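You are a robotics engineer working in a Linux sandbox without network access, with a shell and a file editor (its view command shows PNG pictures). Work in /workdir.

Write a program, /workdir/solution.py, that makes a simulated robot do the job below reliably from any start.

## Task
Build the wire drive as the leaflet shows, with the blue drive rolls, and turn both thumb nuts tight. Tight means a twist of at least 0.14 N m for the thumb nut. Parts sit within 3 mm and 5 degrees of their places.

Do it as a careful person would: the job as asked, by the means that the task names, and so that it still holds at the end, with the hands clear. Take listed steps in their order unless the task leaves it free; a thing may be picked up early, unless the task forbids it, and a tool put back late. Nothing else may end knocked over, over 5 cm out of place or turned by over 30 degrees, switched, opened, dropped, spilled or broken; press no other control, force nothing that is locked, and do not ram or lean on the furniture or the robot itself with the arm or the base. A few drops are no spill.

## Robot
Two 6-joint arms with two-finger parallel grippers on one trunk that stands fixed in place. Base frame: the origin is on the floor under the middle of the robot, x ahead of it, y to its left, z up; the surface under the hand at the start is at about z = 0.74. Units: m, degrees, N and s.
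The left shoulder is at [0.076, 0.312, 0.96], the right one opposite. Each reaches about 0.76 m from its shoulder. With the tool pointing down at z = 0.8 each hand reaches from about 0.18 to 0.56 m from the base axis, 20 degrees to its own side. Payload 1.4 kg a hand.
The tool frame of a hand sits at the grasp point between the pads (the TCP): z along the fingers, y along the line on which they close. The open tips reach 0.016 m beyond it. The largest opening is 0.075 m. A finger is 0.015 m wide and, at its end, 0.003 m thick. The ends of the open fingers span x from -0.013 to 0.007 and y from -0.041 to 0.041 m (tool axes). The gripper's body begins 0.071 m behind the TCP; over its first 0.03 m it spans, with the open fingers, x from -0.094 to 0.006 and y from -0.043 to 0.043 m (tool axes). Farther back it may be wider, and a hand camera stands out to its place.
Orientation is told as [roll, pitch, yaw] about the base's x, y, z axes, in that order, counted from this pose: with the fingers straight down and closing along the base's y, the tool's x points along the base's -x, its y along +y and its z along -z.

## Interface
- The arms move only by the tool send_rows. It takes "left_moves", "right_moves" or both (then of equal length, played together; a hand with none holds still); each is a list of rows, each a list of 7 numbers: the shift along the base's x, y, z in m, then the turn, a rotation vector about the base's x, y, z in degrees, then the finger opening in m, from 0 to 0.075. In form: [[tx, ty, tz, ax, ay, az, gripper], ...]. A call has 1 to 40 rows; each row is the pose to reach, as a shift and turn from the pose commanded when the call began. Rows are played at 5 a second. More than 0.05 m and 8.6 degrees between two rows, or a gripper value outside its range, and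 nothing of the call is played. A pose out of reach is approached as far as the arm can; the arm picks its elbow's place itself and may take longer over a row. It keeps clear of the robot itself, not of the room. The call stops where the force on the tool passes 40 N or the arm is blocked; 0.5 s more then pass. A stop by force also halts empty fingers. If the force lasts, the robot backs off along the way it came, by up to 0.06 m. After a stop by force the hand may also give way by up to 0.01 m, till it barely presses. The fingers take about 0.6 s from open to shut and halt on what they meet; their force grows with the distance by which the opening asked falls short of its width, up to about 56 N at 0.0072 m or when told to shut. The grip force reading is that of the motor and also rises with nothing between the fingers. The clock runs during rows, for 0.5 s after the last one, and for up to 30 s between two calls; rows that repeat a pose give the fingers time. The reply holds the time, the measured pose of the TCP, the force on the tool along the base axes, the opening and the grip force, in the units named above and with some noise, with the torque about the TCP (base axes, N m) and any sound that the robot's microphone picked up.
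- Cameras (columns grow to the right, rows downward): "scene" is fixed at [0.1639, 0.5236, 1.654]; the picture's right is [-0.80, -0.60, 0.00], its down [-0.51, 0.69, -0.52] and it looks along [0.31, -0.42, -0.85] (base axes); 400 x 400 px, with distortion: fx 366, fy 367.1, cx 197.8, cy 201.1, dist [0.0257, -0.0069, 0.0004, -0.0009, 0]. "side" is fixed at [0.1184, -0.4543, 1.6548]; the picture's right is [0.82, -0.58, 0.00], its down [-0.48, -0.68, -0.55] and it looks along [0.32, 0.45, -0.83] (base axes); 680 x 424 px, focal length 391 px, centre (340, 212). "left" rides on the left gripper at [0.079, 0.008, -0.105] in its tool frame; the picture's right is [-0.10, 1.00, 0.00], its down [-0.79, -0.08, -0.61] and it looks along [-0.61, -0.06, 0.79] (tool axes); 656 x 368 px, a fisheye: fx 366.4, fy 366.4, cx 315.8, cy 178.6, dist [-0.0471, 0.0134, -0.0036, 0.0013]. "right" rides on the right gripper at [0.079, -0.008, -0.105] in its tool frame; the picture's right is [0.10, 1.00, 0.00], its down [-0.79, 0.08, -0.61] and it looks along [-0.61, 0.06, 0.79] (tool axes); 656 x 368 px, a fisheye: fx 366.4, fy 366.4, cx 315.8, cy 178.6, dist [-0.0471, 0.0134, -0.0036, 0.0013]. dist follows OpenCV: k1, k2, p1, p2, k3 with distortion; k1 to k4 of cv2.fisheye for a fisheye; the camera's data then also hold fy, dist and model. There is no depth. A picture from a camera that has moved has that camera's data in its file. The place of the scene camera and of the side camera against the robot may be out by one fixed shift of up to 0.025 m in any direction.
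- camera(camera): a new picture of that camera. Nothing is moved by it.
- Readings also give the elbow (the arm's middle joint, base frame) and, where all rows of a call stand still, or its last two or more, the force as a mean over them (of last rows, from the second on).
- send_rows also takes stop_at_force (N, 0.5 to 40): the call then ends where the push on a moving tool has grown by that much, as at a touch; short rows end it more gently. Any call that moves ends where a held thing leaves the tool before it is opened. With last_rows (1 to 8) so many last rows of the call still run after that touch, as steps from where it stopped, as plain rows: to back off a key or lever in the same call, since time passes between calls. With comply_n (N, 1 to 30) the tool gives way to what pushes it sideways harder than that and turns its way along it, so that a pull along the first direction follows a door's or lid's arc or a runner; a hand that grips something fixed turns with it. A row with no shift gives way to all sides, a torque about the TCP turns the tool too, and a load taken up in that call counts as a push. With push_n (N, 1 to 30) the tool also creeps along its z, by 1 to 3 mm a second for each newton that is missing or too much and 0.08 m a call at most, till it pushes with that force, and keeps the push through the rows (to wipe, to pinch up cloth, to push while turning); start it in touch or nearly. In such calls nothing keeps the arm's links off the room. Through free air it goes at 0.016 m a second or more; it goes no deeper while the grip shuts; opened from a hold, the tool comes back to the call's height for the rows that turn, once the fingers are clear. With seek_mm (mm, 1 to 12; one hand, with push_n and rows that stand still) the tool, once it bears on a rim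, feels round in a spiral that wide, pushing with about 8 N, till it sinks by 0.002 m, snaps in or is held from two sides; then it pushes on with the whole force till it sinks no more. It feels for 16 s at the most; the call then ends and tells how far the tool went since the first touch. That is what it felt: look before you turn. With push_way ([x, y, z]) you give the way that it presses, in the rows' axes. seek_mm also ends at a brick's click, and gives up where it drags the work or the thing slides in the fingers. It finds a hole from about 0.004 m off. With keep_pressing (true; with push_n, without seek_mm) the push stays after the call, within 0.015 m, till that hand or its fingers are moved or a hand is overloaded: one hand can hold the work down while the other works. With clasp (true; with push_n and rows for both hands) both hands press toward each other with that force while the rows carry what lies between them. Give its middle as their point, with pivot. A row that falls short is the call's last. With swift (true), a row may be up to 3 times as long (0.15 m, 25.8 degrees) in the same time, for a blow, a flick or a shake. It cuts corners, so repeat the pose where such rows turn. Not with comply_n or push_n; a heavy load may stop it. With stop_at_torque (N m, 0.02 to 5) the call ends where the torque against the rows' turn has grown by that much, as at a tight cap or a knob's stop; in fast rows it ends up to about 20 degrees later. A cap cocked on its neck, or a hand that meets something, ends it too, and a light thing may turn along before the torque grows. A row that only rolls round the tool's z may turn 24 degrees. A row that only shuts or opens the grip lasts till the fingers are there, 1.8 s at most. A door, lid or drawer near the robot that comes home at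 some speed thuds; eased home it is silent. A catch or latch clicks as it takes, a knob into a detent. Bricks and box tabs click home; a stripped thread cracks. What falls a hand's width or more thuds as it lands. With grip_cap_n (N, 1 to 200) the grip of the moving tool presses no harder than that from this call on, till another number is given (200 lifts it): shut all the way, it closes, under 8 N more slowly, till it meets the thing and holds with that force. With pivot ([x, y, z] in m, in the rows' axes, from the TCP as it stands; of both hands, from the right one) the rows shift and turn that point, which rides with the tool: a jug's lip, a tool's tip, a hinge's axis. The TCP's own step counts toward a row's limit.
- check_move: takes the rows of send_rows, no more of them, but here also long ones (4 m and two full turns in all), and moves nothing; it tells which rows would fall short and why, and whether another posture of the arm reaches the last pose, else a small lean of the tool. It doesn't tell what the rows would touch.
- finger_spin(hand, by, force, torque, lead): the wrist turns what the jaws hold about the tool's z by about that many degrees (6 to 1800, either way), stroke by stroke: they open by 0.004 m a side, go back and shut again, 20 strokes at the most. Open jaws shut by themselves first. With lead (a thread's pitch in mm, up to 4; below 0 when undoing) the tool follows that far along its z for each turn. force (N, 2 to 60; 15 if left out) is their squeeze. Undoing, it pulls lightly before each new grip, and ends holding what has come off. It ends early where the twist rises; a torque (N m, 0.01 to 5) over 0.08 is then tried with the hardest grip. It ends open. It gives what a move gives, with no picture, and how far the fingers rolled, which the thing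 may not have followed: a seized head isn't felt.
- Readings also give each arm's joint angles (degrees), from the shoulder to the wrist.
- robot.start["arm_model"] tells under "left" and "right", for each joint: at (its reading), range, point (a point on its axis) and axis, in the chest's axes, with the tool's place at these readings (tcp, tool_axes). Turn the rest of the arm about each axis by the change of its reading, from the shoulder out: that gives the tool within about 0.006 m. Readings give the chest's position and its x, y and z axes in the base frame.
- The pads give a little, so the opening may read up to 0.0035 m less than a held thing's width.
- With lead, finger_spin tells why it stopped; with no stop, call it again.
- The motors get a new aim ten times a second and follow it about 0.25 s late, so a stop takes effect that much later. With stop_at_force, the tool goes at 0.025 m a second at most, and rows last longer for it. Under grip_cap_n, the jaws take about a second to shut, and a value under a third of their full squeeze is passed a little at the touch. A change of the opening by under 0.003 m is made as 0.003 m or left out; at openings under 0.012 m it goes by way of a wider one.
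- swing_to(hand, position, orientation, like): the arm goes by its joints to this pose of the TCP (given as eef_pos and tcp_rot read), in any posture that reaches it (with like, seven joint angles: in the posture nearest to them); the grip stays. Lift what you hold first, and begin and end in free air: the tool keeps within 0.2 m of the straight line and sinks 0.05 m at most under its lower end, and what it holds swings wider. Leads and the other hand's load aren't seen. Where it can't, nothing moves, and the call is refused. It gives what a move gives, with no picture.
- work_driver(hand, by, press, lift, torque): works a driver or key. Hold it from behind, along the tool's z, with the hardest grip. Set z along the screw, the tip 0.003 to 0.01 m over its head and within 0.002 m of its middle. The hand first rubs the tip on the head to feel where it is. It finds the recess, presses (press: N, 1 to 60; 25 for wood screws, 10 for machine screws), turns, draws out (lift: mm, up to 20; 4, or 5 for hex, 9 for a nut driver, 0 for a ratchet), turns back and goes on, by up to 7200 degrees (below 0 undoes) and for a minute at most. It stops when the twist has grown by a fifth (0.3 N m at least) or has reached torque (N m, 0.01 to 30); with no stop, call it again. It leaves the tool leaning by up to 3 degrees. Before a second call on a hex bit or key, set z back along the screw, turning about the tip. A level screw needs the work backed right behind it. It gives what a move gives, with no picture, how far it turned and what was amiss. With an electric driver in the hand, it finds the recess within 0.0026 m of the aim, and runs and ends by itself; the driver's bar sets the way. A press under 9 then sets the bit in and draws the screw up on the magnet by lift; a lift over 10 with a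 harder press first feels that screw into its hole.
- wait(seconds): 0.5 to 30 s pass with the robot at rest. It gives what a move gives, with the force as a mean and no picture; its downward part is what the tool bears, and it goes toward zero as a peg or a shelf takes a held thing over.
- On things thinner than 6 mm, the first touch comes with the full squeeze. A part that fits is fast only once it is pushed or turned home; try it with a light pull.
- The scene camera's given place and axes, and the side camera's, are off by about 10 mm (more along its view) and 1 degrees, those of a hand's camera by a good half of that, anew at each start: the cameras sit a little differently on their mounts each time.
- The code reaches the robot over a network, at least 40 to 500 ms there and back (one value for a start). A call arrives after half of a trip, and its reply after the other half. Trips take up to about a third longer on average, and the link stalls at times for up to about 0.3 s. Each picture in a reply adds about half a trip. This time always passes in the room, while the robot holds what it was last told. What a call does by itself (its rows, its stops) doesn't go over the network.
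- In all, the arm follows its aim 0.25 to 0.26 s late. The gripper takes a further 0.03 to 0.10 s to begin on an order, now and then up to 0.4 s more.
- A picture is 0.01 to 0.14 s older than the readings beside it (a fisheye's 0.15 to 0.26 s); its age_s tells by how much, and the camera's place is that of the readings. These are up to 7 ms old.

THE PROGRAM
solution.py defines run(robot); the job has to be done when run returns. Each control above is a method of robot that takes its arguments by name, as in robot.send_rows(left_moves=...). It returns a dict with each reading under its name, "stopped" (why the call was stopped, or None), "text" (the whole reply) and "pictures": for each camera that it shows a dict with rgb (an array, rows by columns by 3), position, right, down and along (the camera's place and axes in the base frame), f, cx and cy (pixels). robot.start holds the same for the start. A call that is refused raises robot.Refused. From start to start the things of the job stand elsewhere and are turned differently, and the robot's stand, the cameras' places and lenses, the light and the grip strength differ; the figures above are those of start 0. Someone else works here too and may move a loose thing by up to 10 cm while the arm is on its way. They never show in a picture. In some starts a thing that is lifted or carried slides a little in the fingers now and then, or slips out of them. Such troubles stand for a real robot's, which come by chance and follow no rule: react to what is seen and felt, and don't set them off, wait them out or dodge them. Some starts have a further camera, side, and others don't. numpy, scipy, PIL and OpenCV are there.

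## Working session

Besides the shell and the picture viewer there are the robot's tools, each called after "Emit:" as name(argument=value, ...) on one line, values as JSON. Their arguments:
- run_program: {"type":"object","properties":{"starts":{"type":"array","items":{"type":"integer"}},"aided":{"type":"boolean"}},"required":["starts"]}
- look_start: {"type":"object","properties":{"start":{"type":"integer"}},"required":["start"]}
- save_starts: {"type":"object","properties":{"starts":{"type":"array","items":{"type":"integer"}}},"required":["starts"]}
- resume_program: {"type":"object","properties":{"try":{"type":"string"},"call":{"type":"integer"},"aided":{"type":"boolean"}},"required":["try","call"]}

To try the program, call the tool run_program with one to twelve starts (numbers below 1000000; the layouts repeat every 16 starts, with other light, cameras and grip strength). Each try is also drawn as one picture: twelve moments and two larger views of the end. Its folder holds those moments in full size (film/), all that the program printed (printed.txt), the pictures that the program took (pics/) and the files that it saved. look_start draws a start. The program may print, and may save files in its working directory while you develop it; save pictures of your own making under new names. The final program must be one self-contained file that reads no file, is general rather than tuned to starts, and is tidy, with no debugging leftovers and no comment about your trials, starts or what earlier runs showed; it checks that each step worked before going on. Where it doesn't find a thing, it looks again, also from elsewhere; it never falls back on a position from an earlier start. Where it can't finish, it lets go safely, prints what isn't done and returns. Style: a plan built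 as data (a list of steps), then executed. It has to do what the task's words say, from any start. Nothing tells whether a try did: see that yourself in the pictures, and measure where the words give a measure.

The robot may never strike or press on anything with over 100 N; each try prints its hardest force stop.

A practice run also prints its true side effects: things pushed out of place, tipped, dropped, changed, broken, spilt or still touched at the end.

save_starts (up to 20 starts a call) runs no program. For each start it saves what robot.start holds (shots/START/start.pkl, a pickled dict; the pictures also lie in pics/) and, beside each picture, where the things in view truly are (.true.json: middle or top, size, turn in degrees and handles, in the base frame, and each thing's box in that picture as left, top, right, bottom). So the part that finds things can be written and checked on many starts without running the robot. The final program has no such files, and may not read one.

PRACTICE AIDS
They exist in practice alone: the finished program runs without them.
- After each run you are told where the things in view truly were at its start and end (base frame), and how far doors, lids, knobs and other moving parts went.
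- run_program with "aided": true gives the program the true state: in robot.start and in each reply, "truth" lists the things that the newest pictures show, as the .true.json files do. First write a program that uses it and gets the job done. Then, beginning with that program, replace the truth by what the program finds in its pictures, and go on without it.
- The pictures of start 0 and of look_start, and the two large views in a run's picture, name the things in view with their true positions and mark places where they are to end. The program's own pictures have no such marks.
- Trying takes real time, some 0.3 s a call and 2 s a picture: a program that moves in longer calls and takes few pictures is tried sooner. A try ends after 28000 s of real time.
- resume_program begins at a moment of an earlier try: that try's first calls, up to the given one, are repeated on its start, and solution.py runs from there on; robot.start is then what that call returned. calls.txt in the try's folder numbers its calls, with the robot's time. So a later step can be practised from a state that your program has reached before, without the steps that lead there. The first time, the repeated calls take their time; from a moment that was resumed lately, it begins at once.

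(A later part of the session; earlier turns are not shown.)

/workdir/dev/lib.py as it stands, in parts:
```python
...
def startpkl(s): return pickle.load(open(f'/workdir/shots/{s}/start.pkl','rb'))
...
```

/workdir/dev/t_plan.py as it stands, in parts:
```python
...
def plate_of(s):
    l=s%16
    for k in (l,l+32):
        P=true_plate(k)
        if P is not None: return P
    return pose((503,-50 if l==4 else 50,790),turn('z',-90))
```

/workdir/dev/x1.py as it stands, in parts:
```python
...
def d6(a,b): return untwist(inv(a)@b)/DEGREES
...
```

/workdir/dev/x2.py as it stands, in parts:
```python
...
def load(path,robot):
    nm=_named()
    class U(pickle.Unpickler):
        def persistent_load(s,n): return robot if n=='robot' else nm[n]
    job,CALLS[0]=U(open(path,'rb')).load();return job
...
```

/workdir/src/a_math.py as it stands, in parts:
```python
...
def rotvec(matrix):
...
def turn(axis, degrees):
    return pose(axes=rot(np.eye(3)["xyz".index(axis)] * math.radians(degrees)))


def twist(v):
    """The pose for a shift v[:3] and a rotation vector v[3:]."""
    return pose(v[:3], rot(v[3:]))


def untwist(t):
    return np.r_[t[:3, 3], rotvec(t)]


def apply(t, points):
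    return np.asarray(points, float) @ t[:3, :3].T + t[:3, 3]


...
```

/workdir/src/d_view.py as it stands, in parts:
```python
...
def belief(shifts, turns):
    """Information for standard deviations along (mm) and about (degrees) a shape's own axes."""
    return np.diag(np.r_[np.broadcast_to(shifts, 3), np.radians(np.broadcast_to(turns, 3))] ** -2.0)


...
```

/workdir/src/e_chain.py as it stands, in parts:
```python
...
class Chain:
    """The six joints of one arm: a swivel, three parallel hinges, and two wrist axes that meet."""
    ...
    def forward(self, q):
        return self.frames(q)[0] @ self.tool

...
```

```bash
cd /workdir; cat > dev/t_cal2.py <<'E'
from x1 import *
from scipy.optimize import least_squares
def run(s,n,extra):
    d=startpkl(s);ch=Chain(d,n);P=plate_of(s);D=[x for x in pickle.load(open(f'dev/cal_{s}.pkl','rb')) if x[0]==n]
    q0=np.array([0,30,80,50,90,0.])
    Ws=[np.linalg.cholesky(inv(inv(x[3]+belief(50,20))*2+inv(belief(0.3,0.1)))).T for x in D]
    def res(x,raw=False):
        r=[]
        for (_,q,true,info,seen),W in zip(D,Ws):
            g=np.zeros(6);g[extra]=x[12:]
            T=ch.forward(q+x[:6]+g*(q-q0)/100)@twist(x[6:12]*DEGREES);m=untwist(seen@inv(T)@P);r.append(m/DEGREES if raw else W@m)
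        return np.array(r) if raw else np.concatenate(r+[x[:12]/(SPREADS*2),x[12:]/5])
    f=least_squares(res,np.zeros(12+len(extra)));return 2*f.cost,f.x,res(f.x,True),len(D)
for s in range(32,40):
    for n in ('left','right'):
        c,x,r,k=run(s,n,[]);print(s,n,k,round(c),x.round(1),r.std(0))
        if c>150:
            for e in ([0],[1],[2],[3],[4],[5],[1,2,3]):
                c,x,r,k=run(s,n,e);print('    ',e,round(c),x.round(1),r.std(0))
E
python dev/t_cal2.py
```

```text
32 left 10 185 [ 1.   0.4 -0.7  0.1  1.9 -0.8  1.   0.8 -2.7 -0.  -0.1 -0. ] [2.74 2.17 2.15 0.48 0.26 0.16]
     [0] 145 [ 1.2  0.6 -0.8 -0.1  2.  -0.6  1.   0.7 -3.9 -0.1 -0.1 -0.  -0.6] [2.3  2.25 1.96 0.51 0.25 0.22]
     [1] 162 [ 0.9  0.1 -0.3 -0.2  1.9 -0.8  0.6  0.7 -2.8 -0.   0.1 -0.   0.5] [2.69 2.08 1.96 0.43 0.28 0.16]
     [2] 180 [ 0.9  0.2 -0.4 -0.2  1.9 -0.9  0.7  0.8 -3.1  0.  -0.  -0.  -0.2] [2.74 2.06 2.05 0.45 0.26 0.16]
     [3] 178 [ 1.   0.5 -1.2  0.6  2.  -0.8  1.5  0.9 -1.6 -0.  -0.1 -0.  -0.6] [2.83 2.16 2.24 0.46 0.27 0.16]
     [4] 181 [ 1.   0.5 -0.8  0.   1.9 -0.8  1.2  0.8 -3.3 -0.  -0.1 -0.   0.5] [2.79 2.15 2.2  0.49 0.29 0.16]
     [5] 181 [ 1.   0.5 -0.8  0.1  1.9 -0.8  1.   0.8 -2.9 -0.  -0.1 -0.   0.2] [2.69 2.24 2.19 0.48 0.25 0.17]
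     [1, 2, 3] 134 [ 1.   0.3 -1.2  0.8  1.9 -0.8  1.4  0.7 -0.6 -0.1  0.1 -0.   1.2  0.5 -0.7] [2.75 2.26 2.12 0.41 0.28 0.16]
32 right 8 228 [ 0.4  0.3  0.  -0.6  0.2  2.2 -0.3 -1.1 -5.5  0.2 -0.6  0.2] [0.91 1.16 0.93 0.46 0.32 0.14]
     [0] 228 [ 0.4  0.3 -0.  -0.6  0.2  2.2 -0.3 -1.1 -5.6  0.2 -0.6  0.2 -0. ] [0.9  1.16 0.93 0.46 0.32 0.15]
     [1] 169 [ 0.3 -0.2  0.8 -1.1  0.2  2.2 -0.9 -0.9 -5.4  0.3 -0.4  0.2  0.8] [0.87 1.16 0.63 0.42 0.29 0.15]
     [2] 174 [ 0.3 -0.2  1.1 -1.5  0.2  2.1 -1.3 -1.  -6.5  0.2 -0.4  0.2 -0.5] [0.9  1.11 0.63 0.44 0.27 0.13]
     [3] 215 [ 0.3  0.2  0.6 -1.2  0.2  2.2 -1.2 -1.1 -6.9  0.2 -0.5  0.2  0.5] [0.95 1.15 0.68 0.51 0.3  0.14]
     [4] 205 [ 0.4 -0.1  0.5 -0.6  0.3  2.2 -1.6 -1.2 -4.4  0.2 -0.8  0.2 -1.7] [1.09 1.17 0.78 0.38 0.22 0.14]
     [5] 216 [ 0.4  0.5 -0.1 -0.5  0.2  2.2 -0.5 -1.  -6.   0.3 -0.6  0.2  0.4] [0.96 1.05 0.93 0.48 0.31 0.23]
     [1, 2, 3] 148 [ 0.3 -0.4  0.6 -0.8  0.2  2.1  0.  -0.9 -3.7  0.3 -0.4  0.1  0.4 -0.8 -1.2] [0.8  1.16 0.78 0.32 0.28 0.15]
33 left 9 529 [ 0.2  0.5 -0.6  1.4  1.5 -2.  -3.4  2.9 -2.6  0.9  0.3 -0.1] [4.17 2.47 2.74 0.34 0.36 0.28]
     [0] 365 [ 0.6  1.1 -0.8  1.1  1.5 -1.5 -3.4  1.8 -5.5  0.4  0.3 -0.1 -1.4] [2.56 2.19 2.08 0.33 0.33 0.26]
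     [1] 505 [ 0.2  0.7 -0.9  1.5  1.6 -1.9 -3.1  2.9 -2.7  0.9  0.2 -0.1 -0.5] [4.25 2.56 2.72 0.38 0.31 0.27]
     [2] 428 [ 0.2  0.9 -1.7  2.2  1.7 -1.8 -2.3  2.4 -1.4  0.8  0.1 -0.1  0.7] [4.22 2.83 2.82 0.4  0.26 0.25]
     [3] 434 [ 0.2  0.6 -1.7  2.5  1.6 -1.9 -1.6  2.4  0.5  0.8  0.2 -0.1 -1.2] [4.37 2.52 2.84 0.38 0.34 0.26]
     [4] 519 [ 0.2  0.7 -0.8  1.3  1.5 -2.  -2.9  2.8 -3.4  0.9  0.4 -0.1  0.8] [4.25 2.44 2.81 0.36 0.31 0.27]
     [5] 525 [ 0.2  0.4 -0.5  1.3  1.5 -2.  -3.4  2.9 -2.4  0.9  0.3 -0.1 -0.2] [4.2  2.47 2.75 0.34 0.38 0.31]
     [1, 2, 3] 343 [ 0.2  0.9 -2.4  2.9  1.5 -1.7 -2.   1.7  0.8  0.5  0.3 -0.1  2.3  2.3  0.4] [3.92 3.25 3.14 0.37 0.28 0.22]
33 right 8 281 [-0.2  0.7  0.2 -0.8  0.3 -0.7 -1.1  0.2 -7.1 -0.3 -0.3 -0. ] [2.6  1.7  1.47 0.33 0.17 0.15]
     [0] 276 [-0.1  0.9  0.1 -0.8  0.3 -0.6 -1.2  0.3 -8.  -0.2 -0.3 -0.  -0.3] [2.27 1.69 1.27 0.35 0.19 0.17]
     [1] 281 [-0.2  0.7  0.2 -0.8  0.3 -0.7 -1.2  0.2 -7.1 -0.3 -0.3 -0.   0. ] [2.59 1.69 1.47 0.33 0.17 0.15]
     [2] 278 [-0.2  0.8 -0.  -0.6  0.3 -0.7 -0.9  0.1 -6.9 -0.2 -0.3 -0.   0.1] [2.64 1.76 1.52 0.34 0.17 0.15]
     [3] 259 [-0.2  0.9 -0.6 -0.   0.3 -0.7  0.   0.1 -5.5 -0.2 -0.4 -0.  -0.6] [2.79 1.75 1.65 0.3  0.21 0.15]
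     [4] 274 [-0.2  1.  -0.1 -0.7  0.3 -0.7 -0.5  0.2 -7.8 -0.2 -0.2 -0.   0.8] [2.69 1.72 1.57 0.4  0.23 0.16]
     [5] 278 [-0.2  0.7  0.3 -0.8  0.3 -0.7 -1.1  0.1 -6.9 -0.3 -0.3 -0.  -0.2] [2.6  1.67 1.48 0.33 0.18 0.17]
     [1, 2, 3] 219 [-0.2  0.5 -0.9  0.7  0.3 -0.6  1.1  0.4 -2.5 -0.1 -0.4 -0.1  1.5  0.2 -1.5] [2.88 1.68 1.77 0.23 0.31 0.16]
34 left 8 741 [-2.3  1.9 -1.1  2.3 -3.6 -1.3 -3.9  0.9 -6.2  0.7  0.1 -0. ] [5.33 3.58 3.51 0.4  0.23 0.21]
     [0] 722 [-2.1  2.1 -1.2  2.2 -3.6 -1.1 -3.9  0.9 -7.1  0.6  0.1 -0.  -0.5] [4.74 3.61 3.35 0.42 0.21 0.21]
     [1] 634 [-2.3  2.2 -1.4  2.5 -3.7 -1.4 -3.6  1.2 -6.3  0.5 -0.2 -0.  -1.1] [5.46 3.7  3.51 0.42 0.26 0.22]
     [2] 560 [-2.2  2.3 -2.2  3.2 -3.6 -1.3 -3.   1.6 -4.3  0.5 -0.1 -0.1  0.9] [5.34 3.95 3.64 0.4  0.26 0.22]
     [3] 566 [-2.2  2.  -2.4  3.7 -3.6 -1.3 -1.7  1.6 -2.   0.6  0.  -0.1 -1.6] [5.58 3.74 3.67 0.32 0.3  0.21]
     [4] 630 [-2.3  2.6 -1.5  2.1 -3.7 -1.3 -2.3  1.6 -8.8  0.7  0.5 -0.1  2.7] [5.6  3.82 3.93 0.6  0.37 0.23]
     [5] 726 [-2.3  1.7 -0.9  2.2 -3.6 -1.3 -3.7  1.1 -5.8  0.7  0.2 -0.  -0.4] [5.41 3.44 3.46 0.35 0.24 0.31]
     [1, 2, 3] 538 [-2.2  2.2 -2.6  3.7 -3.6 -1.2 -2.3  1.7 -2.6  0.5 -0.  -0.1  0.7  1.1 -0.5] [5.34 4.   3.76 0.36 0.26 0.22]
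34 right 8 273 [-0.4  0.4  0.2 -1.2 -1.1 -3.4 -0.4 -0.8 -5.3  0.1 -0.2 -0.1] [2.6  1.61 1.55 0.28 0.27 0.21]
     [0] 241 [-0.   0.7  0.1 -1.4 -1.  -3.2 -0.4 -0.7 -7.4  0.3 -0.3 -0.1 -0.7] [1.76 1.57 0.99 0.33 0.31 0.33]
     [1] 271 [-0.4  0.3  0.3 -1.2 -1.1 -3.4 -0.5 -0.8 -5.3  0.1 -0.2 -0.1  0.1] [2.57 1.57 1.52 0.27 0.27 0.21]
     [2] 273 [-0.4  0.4  0.2 -1.1 -1.1 -3.4 -0.4 -0.8 -5.3  0.1 -0.2 -0.1  0. ] [2.6  1.61 1.56 0.28 0.27 0.21]
     [3] 273 [-0.4  0.4  0.1 -1.1 -1.1 -3.4 -0.3 -0.8 -5.1  0.2 -0.2 -0.1 -0.1] [2.62 1.61 1.58 0.27 0.27 0.21]
     [4] 254 [-0.4  0.2  0.3 -1.  -1.1 -3.4 -0.9 -0.8 -4.   0.2 -0.4 -0.1 -1. ] [2.52 1.62 1.38 0.25 0.2  0.21]
     [5] 273 [-0.4  0.4  0.2 -1.2 -1.1 -3.4 -0.4 -0.8 -5.4  0.2 -0.2 -0.1  0.1] [2.59 1.61 1.55 0.28 0.27 0.2 ]
     [1, 2, 3] 252 [-0.3  0.2 -0.  -0.8 -1.  -3.3 -0.  -0.7 -4.1  0.2 -0.2 -0.1  1.3  0.8  0. ] [2.57 1.82 1.71 0.25 0.29 0.21]
35 left 8 2151 [ 0.4 -0.4  0.7 -3.  -1.  -1.   5.4 -3.5 -6.3 -0.9 -2.5  0.3] [4.04 2.05 4.37 0.79 1.5  0.21]
     [0] 2151 [ 0.4 -0.4  0.7 -3.  -1.  -1.   5.4 -3.6 -6.4 -0.9 -2.5  0.3 -0.1] [4.09 2.05 4.37 0.79 1.51 0.21]
     [1] 700 [ 0.5 -3.3  4.7 -5.6 -1.1 -0.9  2.3 -3.7 -5.4 -1.2 -0.6  0.3  4. ] [4.63 2.59 3.14 0.77 0.57 0.23]
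     [2] 610 [  0.3  -2.9   6.   -7.3  -1.1  -1.1   0.8  -3.2 -11.   -0.8  -0.9   0.3  -2.6] [4.37 2.15 3.97 0.7  0.63 0.2 ]
     [3] 1439 [  0.2  -1.    3.9  -6.4  -1.1  -1.2   1.4  -4.  -13.6  -0.7  -2.1   0.3   3.1] [4.13 1.94 3.91 0.97 1.32 0.2 ]
     [4] 1438 [ 0.3 -1.7  0.8 -1.7 -1.  -1.3  2.9 -3.5  2.6 -0.7 -3.5  0.3 -6.4] [4.13 2.04 3.88 1.11 1.14 0.26]
     [5] 1853 [ 0.4  0.5 -0.5 -2.  -1.  -1.   5.5 -3.6 -7.6 -1.1 -2.7  0.3  2.4] [4.27 1.77 4.25 0.62 1.51 0.82]
     [1, 2, 3] 425 [ 0.5 -3.7  6.3 -6.8 -1.1 -1.   1.7 -2.3 -7.6 -0.9 -0.4  0.2 -1.2 -4.9 -3.4] [4.48 2.88 4.18 0.51 0.36 0.2 ]
35 right 5 5847 [  0.6  10.  -23.   19.5   1.6  -0.6  16.  -11.5  20.9   1.2  -1.2   0.8] [15.13 10.08 14.02  2.04  1.87  0.39]
     [0] 5495 [  2.2  11.8 -24.2  19.2   1.7   0.5  16.4 -12.5  10.3   2.1  -1.3   0.9  -3.3] [11.95  9.72 12.69  2.12  1.88  1.4 ]
     [1] 972 [-1.2  1.9 -8.1  9.6 -0.5 -1.8  1.6  0.2 14.8  2.   1.2 -0.1 10.9] [7.83 4.55 5.92 1.26 1.26 0.44]
     [2] 663 [-1.2  2.  -2.6  4.   0.1 -2.7 -5.4 -1.9  0.4  0.4  0.7  0.  -7.4] [6.94 2.66 4.39 0.72 0.74 0.25]
     [3] 1346 [ -0.5   5.9  -2.9   2.3   1.5  -0.9 -12.2  -3.4 -20.2  -0.   -0.7   0.2  13. ] [5.16 6.33 5.84 2.45 0.93 0.17]
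     [4] 4422 [  1.    5.8 -16.8  18.3   2.7  -0.1  -0.5 -10.3  31.6   0.5  -4.4   0.7 -16.2] [10.    9.26 12.23  1.3   0.73  0.8 ]
     [5] 5761 [  0.7  10.8 -23.7  19.8   1.6  -0.3  14.7 -11.4  17.    1.6  -1.5   0.8   1.7] [15.03  9.96 13.99  2.17  2.    0.83]
     [1, 2, 3] 275 [-1.   2.8 -3.3  4.4  0.2 -1.8 -6.9 -1.2 -3.5  0.9  0.6  0.   4.7 -2.2  5. ] [5.89 4.01 4.48 0.66 0.54 0.28]
36 left 8 538 [-0.3  0.9 -0.2  0.7  1.  -2.3 -2.8  0.6 -5.3  0.8  0.   0. ] [3.88 2.11 2.68 0.24 0.26 0.23]
     [0] 514 [ 0.   1.3 -0.4  0.6  1.  -2.1 -2.9  0.4 -7.2  0.6 -0.   0.1 -0.6] [3.27 2.12 2.34 0.27 0.26 0.18]
     [1] 472 [-0.2  1.5 -1.1  1.3  1.  -2.2 -2.1  0.9 -5.5  0.8 -0.1  0.  -1. ] [4.13 2.29 2.71 0.34 0.2  0.22]
     [2] 422 [-0.2  1.6 -1.8  2.   1.  -2.1 -1.3  0.8 -4.1  0.7 -0.1  0.   0.8] [4.24 2.57 2.94 0.35 0.21 0.2 ]
     [3] 396 [-0.2  1.3 -2.2  2.6  1.  -2.2  0.1  0.7 -1.   0.6 -0.1  0.  -1.6] [4.39 2.22 2.94 0.28 0.32 0.19]
     [4] 433 [-0.3  1.8 -1.3  0.9  0.9 -2.2 -0.1  0.5 -7.9  0.7  0.5  0.1  3.5] [4.33 2.25 3.09 0.48 0.25 0.23]
     [5] 505 [-0.3  0.7 -0.   0.6  0.9 -2.3 -2.5  0.7 -4.5  0.9  0.1  0.  -0.7] [3.93 2.   2.67 0.24 0.27 0.38]
     [1, 2, 3] 370 [-0.1  1.3 -2.7  3.1  1.1 -2.   0.4  0.6  0.   0.5 -0.1  0.   1.7  1.3 -1.2] [4.4  2.59 3.2  0.29 0.33 0.18]
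36 right 10 351 [ 0.3  0.   0.4 -0.6  0.5  0.8  0.1  0.9 -4.7  0.4 -0.6 -0. ] [1.03 1.84 1.06 0.48 0.53 0.17]
     [0] 345 [ 0.2 -0.1  0.4 -0.6  0.5  0.7  0.1  0.9 -4.2  0.3 -0.6 -0.   0.2] [1.17 1.82 1.19 0.48 0.52 0.16]
     [1] 264 [ 0.2 -0.5  1.  -1.1  0.5  0.8 -0.5  0.9 -4.9  0.3 -0.3 -0.   0.9] [1.03 1.74 0.76 0.43 0.38 0.17]
     [2] 236 [ 0.2 -0.6  1.8 -1.9  0.5  0.7 -1.2  0.7 -6.6  0.2 -0.3 -0.  -0.9] [1.14 1.48 0.73 0.44 0.34 0.15]
     [3] 350 [ 0.3 -0.   0.5 -0.8  0.5  0.8 -0.1  0.9 -5.2  0.4 -0.6 -0.   0.2] [1.02 1.84 1.05 0.49 0.52 0.17]
     [4] 347 [ 0.3 -0.1  0.4 -0.6  0.5  0.8 -0.1  0.9 -4.3  0.4 -0.7 -0.  -0.4] [1.01 1.84 1.05 0.47 0.5  0.17]
     [5] 342 [ 0.3  0.1  0.3 -0.6  0.5  0.8  0.   1.  -5.   0.4 -0.6 -0.   0.3] [1.01 1.9  1.07 0.48 0.53 0.22]
     [1, 2, 3] 193 [ 0.2 -0.6  1.2 -1.   0.5  0.6 -0.2  0.7 -4.5  0.2 -0.3 -0.  -0.8 -1.8 -1.8] [1.39 1.13 0.74 0.35 0.35 0.15]
37 left 8 971 [-2.1  1.8 -1.3  2.2 -3.2 -2.3 -2.8  0.7 -5.6  0.7 -0.1  0. ] [6.16 4.21 3.77 0.44 0.22 0.17]
     [0] 955 [-1.9  2.  -1.3  2.2 -3.2 -2.1 -2.8  0.7 -6.4  0.6 -0.   0.  -0.5] [5.6  4.24 3.67 0.47 0.22 0.21]
     [1] 770 [-2.   2.2 -1.8  2.5 -3.3 -2.4 -2.3  1.  -5.8  0.5 -0.4  0.  -1.5] [6.31 4.37 3.67 0.49 0.25 0.18]
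     [2] 681 [-1.9  2.2 -2.6  3.3 -3.3 -2.3 -1.6  1.4 -3.3  0.5 -0.4 -0.   1.2] [6.15 4.7  3.91 0.47 0.25 0.18]
     [3] 766 [-2.   1.8 -2.7  3.7 -3.2 -2.3 -0.4  1.4 -1.   0.6 -0.1 -0.  -1.8] [6.46 4.42 3.97 0.4  0.32 0.17]
     [4] 849 [-2.   2.5 -1.7  2.  -3.3 -2.3 -1.1  1.4 -8.4  0.7  0.4 -0.   2.9] [6.51 4.49 4.19 0.69 0.28 0.2 ]
     [5] 953 [-2.1  1.6 -1.1  2.1 -3.3 -2.3 -2.6  0.8 -5.2  0.7  0.   0.  -0.5] [6.26 4.05 3.67 0.4  0.24 0.26]
     [1, 2, 3] 672 [-1.9  2.2 -2.9  3.6 -3.3 -2.2 -1.5  1.5 -2.4  0.5 -0.3 -0.   0.8  1.7  0.1] [6.06 4.84 4.05 0.47 0.24 0.18]
37 right 8 135 [-0.   0.2  0.5 -0.5  0.2  0.8 -1.8 -1.4 -5.5 -0.3 -0.1  0.1] [1.43 1.   0.83 0.24 0.12 0.14]
38 left 9 363 [-0.9  0.8 -0.   0.4 -0.8 -0.5 -2.5  0.2 -6.6  0.6  0.2  0. ] [2.83 1.71 2.07 0.36 0.2  0.13]
     [0] 318 [-0.6  1.  -0.1  0.3 -0.7 -0.4 -2.4  0.1 -7.8  0.4  0.2  0.  -0.8] [2.15 1.88 1.83 0.39 0.17 0.25]
     [1] 354 [-0.9  0.9 -0.2  0.5 -0.8 -0.6 -2.3  0.3 -6.7  0.6  0.1  0.  -0.3] [2.87 1.74 2.1  0.36 0.17 0.13]
     [2] 334 [-0.8  1.  -0.6  0.9 -0.8 -0.5 -1.9  0.5 -5.9  0.5  0.1 -0.   0.4] [2.79 1.87 2.14 0.36 0.17 0.13]
     [3] 320 [-0.8  0.8 -0.7  1.2 -0.8 -0.5 -1.4  0.5 -4.4  0.5  0.2 -0.  -0.8] [2.75 1.77 2.04 0.32 0.21 0.13]
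     [4] 325 [-0.8  1.1 -0.2  0.2 -0.8 -0.5 -1.6  0.7 -8.1  0.6  0.5 -0.   1.6] [2.74 1.73 2.25 0.47 0.21 0.12]
     [5] 360 [-0.9  0.7  0.1  0.3 -0.8 -0.5 -2.4  0.3 -6.4  0.6  0.3  0.  -0.3] [2.84 1.71 2.03 0.34 0.19 0.16]
     [1, 2, 3] 313 [-0.8  0.8 -0.9  1.3 -0.8 -0.5 -1.5  0.5 -4.2  0.5  0.2 -0.   0.8  0.7 -0.4] [2.63 1.96 2.17 0.34 0.2  0.14]
38 right 8 380 [-1.5  1.2 -0.3  1.5 -1.4 -1.6 -5.5 -1.1 -4.2 -0.5  0.1  0. ] [3.55 1.8  2.62 0.22 0.19 0.17]
     [0] 367 [-1.2  1.4 -0.4  1.3 -1.4 -1.4 -5.5 -0.9 -5.5 -0.4  0.1  0.  -0.5] [3.01 1.8  2.36 0.23 0.15 0.12]
     [1] 308 [-1.5  1.6 -0.9  1.8 -1.4 -1.6 -5.1 -1.2 -4.7 -0.5 -0.   0.  -1.1] [3.68 2.   2.63 0.32 0.26 0.17]
     [2] 259 [-1.4  1.7 -1.5  2.4 -1.4 -1.5 -4.4 -1.1 -3.4 -0.3 -0.1  0.   0.8] [3.74 2.23 2.77 0.29 0.26 0.15]
     [3] 241 [-1.4  1.4 -1.7  2.9 -1.4 -1.6 -3.1 -1.1 -1.  -0.3 -0.   0.  -1.4] [3.92 1.87 2.72 0.22 0.26 0.15]
     [4] 343 [-1.5  1.6 -0.7  1.4 -1.5 -1.6 -4.4 -1.  -5.8 -0.4  0.4  0.   1.6] [3.69 1.84 2.72 0.36 0.28 0.15]
     [5] 366 [-1.5  1.  -0.   1.3 -1.4 -1.6 -5.4 -1.2 -3.7 -0.5  0.2  0.  -0.5] [3.56 1.7  2.62 0.17 0.21 0.32]
     [1, 2, 3] 210 [-1.3  1.3 -2.3  3.5 -1.3 -1.4 -2.6 -0.9  0.6 -0.2 -0.   0.   2.   1.3 -1.2] [3.96 2.2  2.95 0.19 0.24 0.13]
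39 left 8 765 [-0.7 -0.1  1.2 -2.5 -2.1  1.3  0.7 -2.9 -7.6 -0.6 -0.9  0.1] [1.75 1.04 2.22 0.44 0.75 0.17]
     [0] 762 [-0.8 -0.2  1.2 -2.4 -2.1  1.3  0.8 -2.8 -7.2 -0.6 -0.9  0.1  0.2] [1.56 1.02 2.26 0.44 0.75 0.16]
     [1] 340 [-0.7 -1.1  2.5 -3.2 -2.2  1.4 -0.4 -1.8 -7.4 -0.5 -0.2  0.1  2. ] [1.86 1.17 1.44 0.5  0.4  0.13]
     [2] 322 [-0.7 -1.   3.2 -4.  -2.2  1.2 -0.8 -1.5 -9.8 -0.4 -0.3  0.1 -1.3] [1.88 1.11 1.77 0.52 0.4  0.12]
     [3] 591 [ -0.8  -0.4   2.7  -4.   -2.2   1.3  -1.1  -2.6 -10.8  -0.5  -0.7   0.1   1.5] [2.19 1.04 2.07 0.63 0.61 0.14]
     [4] 621 [-0.7 -0.8  1.5 -2.1 -2.   1.3 -0.3 -2.7 -3.8 -0.6 -1.3  0.1 -2.7] [2.22 1.02 2.08 0.5  0.57 0.18]
     [5] 727 [-0.7  0.1  0.9 -2.2 -2.1  1.5  0.8 -3.  -8.  -0.7 -1.   0.1  0.7] [1.86 0.81 2.16 0.44 0.75 0.32]
     [1, 2, 3] 226 [-0.6 -1.3  2.9 -3.2 -2.1  1.1  0.7 -0.6 -7.5 -0.2 -0.2 -0.  -0.9 -3.1 -2.6] [1.51 1.31 1.67 0.35 0.37 0.11]
39 right 8 999 [-1.   1.9 -0.5  2.7  0.7 -2.2 -8.5 -1.  -5.9 -0.8  0.6 -0. ] [5.83 3.41 4.24 0.32 0.39 0.26]
     [0] 918 [-0.5  2.6 -0.9  2.5  0.8 -1.8 -8.5 -0.7 -8.9 -0.6  0.4 -0.  -1.1] [4.64 3.65 3.98 0.33 0.28 0.23]
     [1] 821 [-1.   2.7 -1.8  3.5  0.7 -2.1 -7.5 -1.3 -6.2 -0.8  0.4  0.  -1.6] [6.2  3.66 4.22 0.47 0.46 0.26]
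     [2] 692 [-0.9  3.  -2.9  4.6  0.8 -1.9 -6.3 -1.3 -4.1 -0.6  0.3  0.   1.3] [6.4  4.1  4.55 0.48 0.44 0.21]
     [3] 672 [-0.9  2.4 -3.3  5.4  0.8 -2.1 -4.4 -1.1  0.3 -0.6  0.3 -0.  -2.4] [6.81 3.58 4.4  0.39 0.48 0.2 ]
     [4] 893 [-1.   2.8 -1.6  2.9  0.6 -2.1 -5.8 -0.8 -8.3 -0.7  1.  -0.   3.4] [6.47 3.54 4.48 0.51 0.42 0.24]
     [5] 936 [-1.   1.7 -0.3  2.5  0.7 -2.2 -8.2 -1.2 -4.9 -0.9  0.6 -0.  -0.9] [6.   3.01 4.15 0.27 0.41 0.51]
     [1, 2, 3] 580 [-0.8  2.6 -4.2  6.2  0.9 -1.7 -4.  -1.   1.5 -0.4  0.3  0.   3.   2.4 -1.3] [6.77 4.32 4.93 0.37 0.42 0.15]
```

```bash
cd /workdir; cat > dev/t_cal3.py <<'E'
from x1 import *
for s,n in ((35,'left'),(35,'right'),(37,'left'),(39,'left'),(39,'right'),(36,'right')):
    d=startpkl(s);ch=Chain(d,n);print(s,n)
    for _,q,true,info,seen in [x for x in pickle.load(open(f'dev/cal_{s}.pkl','rb')) if x[0]==n]:
        read=ch.forward(q);w=apply(read,ch.wrist)-ch.base;F=turn('z',math.degrees(math.atan2(w[1],w[0])))[:3,:3]
        print('  ',q.round(),'pos',(read[:3,3]-ch.base).round(),'rot',(F.T@np.degrees(rotvec(true@inv(read)))).round(1),'tcp',(F.T@(true-read)[:3,3]).round(1),'wrist',(F.T@(apply(true,ch.wrist)-apply(read,ch.wrist))).round(1),'toolrot',d6(read,true)[3:].round(1))
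E
python dev/t_cal3.py
```

```text
35 left
   [14. 10. 92. 79. 90. 13.] pos [260. -73. 990.] rot [-0.8 -5.2 -1.6] tcp [ 1.3 -3.3  3.5] wrist [-13.5  -1.9   6.9] toolrot [ 2.  -4.8  1.6]
   [ 25.  -8. 109.  58.  90.   1.] pos [ 252. -120.  991.] rot [-0.1 -4.9 -1.7] tcp [ 0.6 -7.1 11.4] wrist [-14.   -6.1   9.4] toolrot [ 0.7 -4.9  1.6]
   [27. 23. 91. 50. 90.  0.] pos [ 348. -181.  910.] rot [-0.1 -4.9 -1.6] tcp [ 0.3 -6.1  7.8] wrist [-14.3  -5.5   7.1] toolrot [ 0.6 -4.9  1.6]
   [  4.  41.  72.  66.  54. -79.] pos [432. -94. 884.] rot [-0.7 -6.2 -1.4] tcp [-0.7 -0.2  8. ] wrist [-16.5   1.8   7. ] toolrot [-4.  -1.5  4.8]
   [ 26.  56.  41.  79.  83. -45.] pos [ 431. -193.  892.] rot [-0.7 -5.2 -1.7] tcp [ 0.2 -7.1  3.8] wrist [-15.7  -5.5   5.1] toolrot [-3.  -4.1  2.3]
   [ 28.   5. 129.  13.  90.   2.] pos [ 315. -165.  870.] rot [ 0.4 -5.  -2. ] tcp [-2.4 -6.3 14.2] wrist [-16.4  -5.4   9. ] toolrot [ 0.9 -5.   1.9]
   [ 52.  42.  71.  67. 128.  84.] pos [ 328. -305.  886.] rot [-0.5 -3.5 -1. ] tcp [  3.1 -14.7   2.3] wrist [ -7.6 -13.3   2.8] toolrot [ 3.4  0.1 -1.4]
   [-12.  36.  59.  81.  91.   2.] pos [387.  87. 970.] rot [-0.5 -4.4 -2.1] tcp [ 3.7  7.7 10.1] wrist [-9.4  8.2 12.1] toolrot [ 0.8 -4.4  2. ]
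35 right
   [-28.   5.  98.  77.  91. -28.] pos [ 215. -140.  985.] rot [-0.7  3.   0.9] tcp [-0.4 11.4 -1. ] wrist [ 7.9 14.1 -3.6] toolrot [-0.8  3.  -0.9]
   [36. 36. 70. 53. 90.  1.] pos [379. 279. 926.] rot [-1.9  3.9  0.2] tcp [ -4.6 -10.6  -5.1] wrist [ 6.9 -4.9 -4.4] toolrot [ 1.8  3.9 -0.9]
   [ 26.  62.  31.  73.  60. -69.] pos [467. 284. 897.] rot [-2.2  6.7  0.6] tcp [-16.1  -7.2 -22.1] wrist [  3.8  -1.1 -18.6] toolrot [-5.3  4.1  2.4]
   [ 39.  12. 119.   7.  88.   0.] pos [329. 272. 895.] rot [-1.8  0.3 -0. ] tcp [ 17.2 -12.6  11.4] wrist [17.9 -7.7 12. ] toolrot [ 1.4  0.3 -1.2]
   [ 56.  32.  86.  45. 120.  64.] pos [294. 354. 892.] rot [0.1 5.6 0.4] tcp [ -6.  -15.2  -1.5] wrist [  9.7 -15.7   0.9] toolrot [ 4.1  2.3 -3.2]
37 left
   [-37.   5.  98.  77.  91. -36.] pos [191. 177. 989.] rot [-4.6  1.8 -0.8] tcp [  1.2 -17.3 -10.9] wrist [  6.3  -4.5 -10.4] toolrot [ 4.8 -1.2  0.8]
   [ 30.  -6. 108.  60.  90.  -0.] pos [ 239. -138.  990.] rot [-2.2  2.1 -1.7] tcp [-3.3  6.1 -3.2] wrist [ 3.1 13.  -3. ] toolrot [2.7 2.1 1. ]
   [30. 34. 67. 66. 92. -1.] pos [ 374. -209.  949.] rot [-2.2  2.5 -1.1] tcp [-3.7  6.1 -0.3] wrist [ 3.6 12.4 -0.6] toolrot [2.4 2.4 0.7]
   [  8.  25.  99.  38.  59. -60.] pos [ 409. -110.  881.] rot [-2.3  1.4 -1.3] tcp [-0.1  1.6  1. ] wrist [ 5.3  8.7 -0.7] toolrot [ 2.6 -1.5 -0.3]
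   [ 30.   2. 131.   7.  92.   1.] pos [ 324. -180.  888.] rot [-0.9  2.4 -2.3] tcp [-4.1  5.9 -6.1] wrist [ 2.5 11.1 -3.1] toolrot [2.1 2.4 1.3]
   [ 52.  24. 100.  36. 126.  64.] pos [ 313. -297.  893.] rot [-1.9  3.9 -1.3] tcp [-7.8  7.4 -8.2] wrist [ 1.4 13.4 -3.9] toolrot [-1.5  3.3  2.7]
   [ 46.  53.  49.  74. 123.  92.] pos [ 384. -325.  894.] rot [-2.5  3.7 -0.8] tcp [-7.2  4.8 -6.1] wrist [ 2.7 12.3 -3.3] toolrot [-2.9  2.5  2.6]
   [-24.  24.  76.  86.  93.   2.] pos [283. 134. 986.] rot [-4.1  1.   0.1] tcp [ -2.5 -10.3  -5.2] wrist [ 0.3  1.5 -6.1] toolrot [4.1 1.1 0.3]
39 left
   [-36.   5.  98.  77.  91. -35.] pos [196. 175. 989.] rot [-2.6 -3.   1.7] tcp [2.7 2.  0.4] wrist [-5.2 10.4  3. ] toolrot [ 0.4 -3.9 -1.8]
   [ 32. -10. 111.  56.  90.  -0.] pos [ 238. -147.  995.] rot [-1.7 -2.4  1. ] tcp [-0.4 -6.   6.7] wrist [-7.5 -1.5  5.4] toolrot [ 1.2 -2.4 -1.5]
   [30. 21. 93. 48. 91. -0.] pos [ 343. -195.  919.] rot [-1.7 -2.2  1. ] tcp [-1.1 -5.7  5.1] wrist [-7.8 -0.7  4.7] toolrot [ 1.4 -2.2 -1.5]
   [  6.  39.  74.  63.  54. -84.] pos [ 435. -110.  886.] rot [-1.4 -2.1  1.3] tcp [-1.1  1.8  6.4] wrist [-8.4  5.7  4.5] toolrot [-2.3 -1.6  0.2]
   [ 27.  58.  38.  81.  82. -64.] pos [ 441. -205.  891.] rot [-1.4 -2.4  1.7] tcp [-1.6 -1.4  1.7] wrist [-8.5  3.1  2.4] toolrot [-1.8 -2.3 -1.4]
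   [ 30.   4. 128.  12.  91.  -1.] pos [ 319. -177.  879.] rot [-1.7 -2.4  0.3] tcp [-3.5 -3.4  7.5] wrist [-10.2   1.    4.8] toolrot [ 1.1 -2.4 -1.3]
   [ 54.  40.  73.  64. 129.  81.] pos [ 322. -317.  892.] rot [-1.5 -2.8  1.6] tcp [ 1.2 -6.7 -2. ] wrist [-4.5 -2.7 -0.5] toolrot [ 1.3  1.2 -3.1]
   [-12.  23.  76.  86.  92.  -0.] pos [302.  70. 984.] rot [-2.1 -3.5  1.9] tcp [ 1.7 -0.3 -1.1] wrist [-8.1  7.4  2.3] toolrot [ 2.2 -3.4 -1.8]
39 right
   [-30.   5.  98.  77.  91. -30.] pos [ 209. -151.  987.] rot [-0.6  3.4  1.2] tcp [-3.1 16.8 -3.7] wrist [ 6.2 19.4 -6.5] toolrot [-1.2  3.2 -1.2]
   [37. 33. 76. 51. 90.  0.] pos [365. 272. 922.] rot [-1.9  4.6  0.7] tcp [ -4.6 -10.9  -4.6] wrist [ 9.3 -5.3 -3.9] toolrot [ 1.6  4.6 -1.3]
   [ 22.  56.  38.  74.  60. -74.] pos [470. 241. 913.] rot [-2.   3.8  0.9] tcp [-5.8 -3.8 -5.9] wrist [ 6.   1.6 -3.2] toolrot [-3.3  2.8  0.8]
   [ 39.  14. 117.   7.  88.   1.] pos [334. 279. 890.] rot [-2.   4.9  0.2] tcp [ -4.1 -11.9 -11.7] wrist [ 9.2 -6.8 -5.5] toolrot [ 1.4  4.9 -1.3]
   [ 59.  35.  82.  39. 121.  60.] pos [297. 396. 890.] rot [-1.5  5.6  0.4] tcp [ -9.3 -15.4  -8.4] wrist [  5.9 -11.6  -6.1] toolrot [ 4.3  1.1 -3.8]
   [ 58.  56.  39.  72. 118.  76.] pos [320. 426. 911.] rot [-1.5  5.6  0.9] tcp [ -9.7 -11.7  -7.5] wrist [ 5.6 -7.6 -6.8] toolrot [ 4.5 -0.2 -3.8]
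   [ 3. 35. 58. 73. 89.  1.] pos [435.  24. 978.] rot [-1.8  4.3  0.9] tcp [-2.   1.3  0.5] wrist [10.8  6.9 -0.1] toolrot [ 1.6  4.3 -1.2]
   [-10.  22.  77.  85.  89.   1.] pos [303. -47. 987.] rot [-1.2  3.5  1.4] tcp [1.3 6.4 2.2] wrist [11.2 11.3 -1.7] toolrot [ 1.4  3.5 -1.2]
36 right
   [-38.   5.  91.  84.  90. -38.] pos [ 188. -183. 1017.] rot [ 0.1 -1.5 -0.4] tcp [ 0.9  2.2 -2.6] wrist [-3.2  1.8 -1.8] toolrot [ 0.8 -1.2  0.4]
   [ 25.  -9. 110.  57.  90.  -0.] pos [255. 116. 993.] rot [-0.5 -1.3 -0.7] tcp [-1.6  1.1  3.3] wrist [-5.5  2.8  2.8] toolrot [ 0.7 -1.3  0.4]
   [29. 21. 93. 47. 90.  0.] pos [346. 194. 920.] rot [-0.7 -0.6 -0.8] tcp [-1.6  0.7  4.4] wrist [-3.5  2.9  4.3] toolrot [ 0.9 -0.6  0.6]
   [ 21.  57.  40.  81.  70. -81.] pos [456. 195. 885.] rot [-1.  -1.2 -0.4] tcp [-3.2  1.   3.3] wrist [-6.9  3.9  3.5] toolrot [ 1.4  0.8 -0.1]
   [  7.  26.  98.  40.  56. -62.] pos [402. 114. 878.] rot [-0.8 -1.  -0.4] tcp [-3.5 -0.2  4. ] wrist [-6.7  2.3  4.4] toolrot [ 1.3  0.4 -0.4]
   [ 52.  26.  97.  42. 124.  62.] pos [305. 292. 885.] rot [-0.5 -0.9 -0.5] tcp [0.  2.  3.4] wrist [-2.1  3.5  2.5] toolrot [-0.2 -0.8  0.8]
   [ 38.  58.  40.  80. 110.  83.] pos [402. 294. 882.] rot [-0.5 -1.  -0.2] tcp [0.4 2.7 3.5] wrist [-2.6  4.1  3.3] toolrot [-0.8 -0.6  0.5]
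   [ 0. 38. 58. 78. 90.  0.] pos [414.   3. 958.] rot [-0.8 -1.1 -0.7] tcp [-0.7  1.6  2.5] wrist [-4.   3.6  2.9] toolrot [ 0.9 -1.1  0.6]
   [-12.  37.  57.  78.  89.   0.] pos [406. -82. 968.] rot [-0.9 -0.8 -0.5] tcp [-0.6  0.8  3. ] wrist [-3.   3.2  3.3] toolrot [ 0.9 -0.8  0.4]
   [-24.  23.  77.  85.  89.  -0.] pos [ 283. -124.  984.] rot [-0.2 -1.8 -0.6] tcp [ 0.1  1.3 -3.2] wrist [-5.   1.3 -1.4] toolrot [ 0.2 -1.8  0.6]
```

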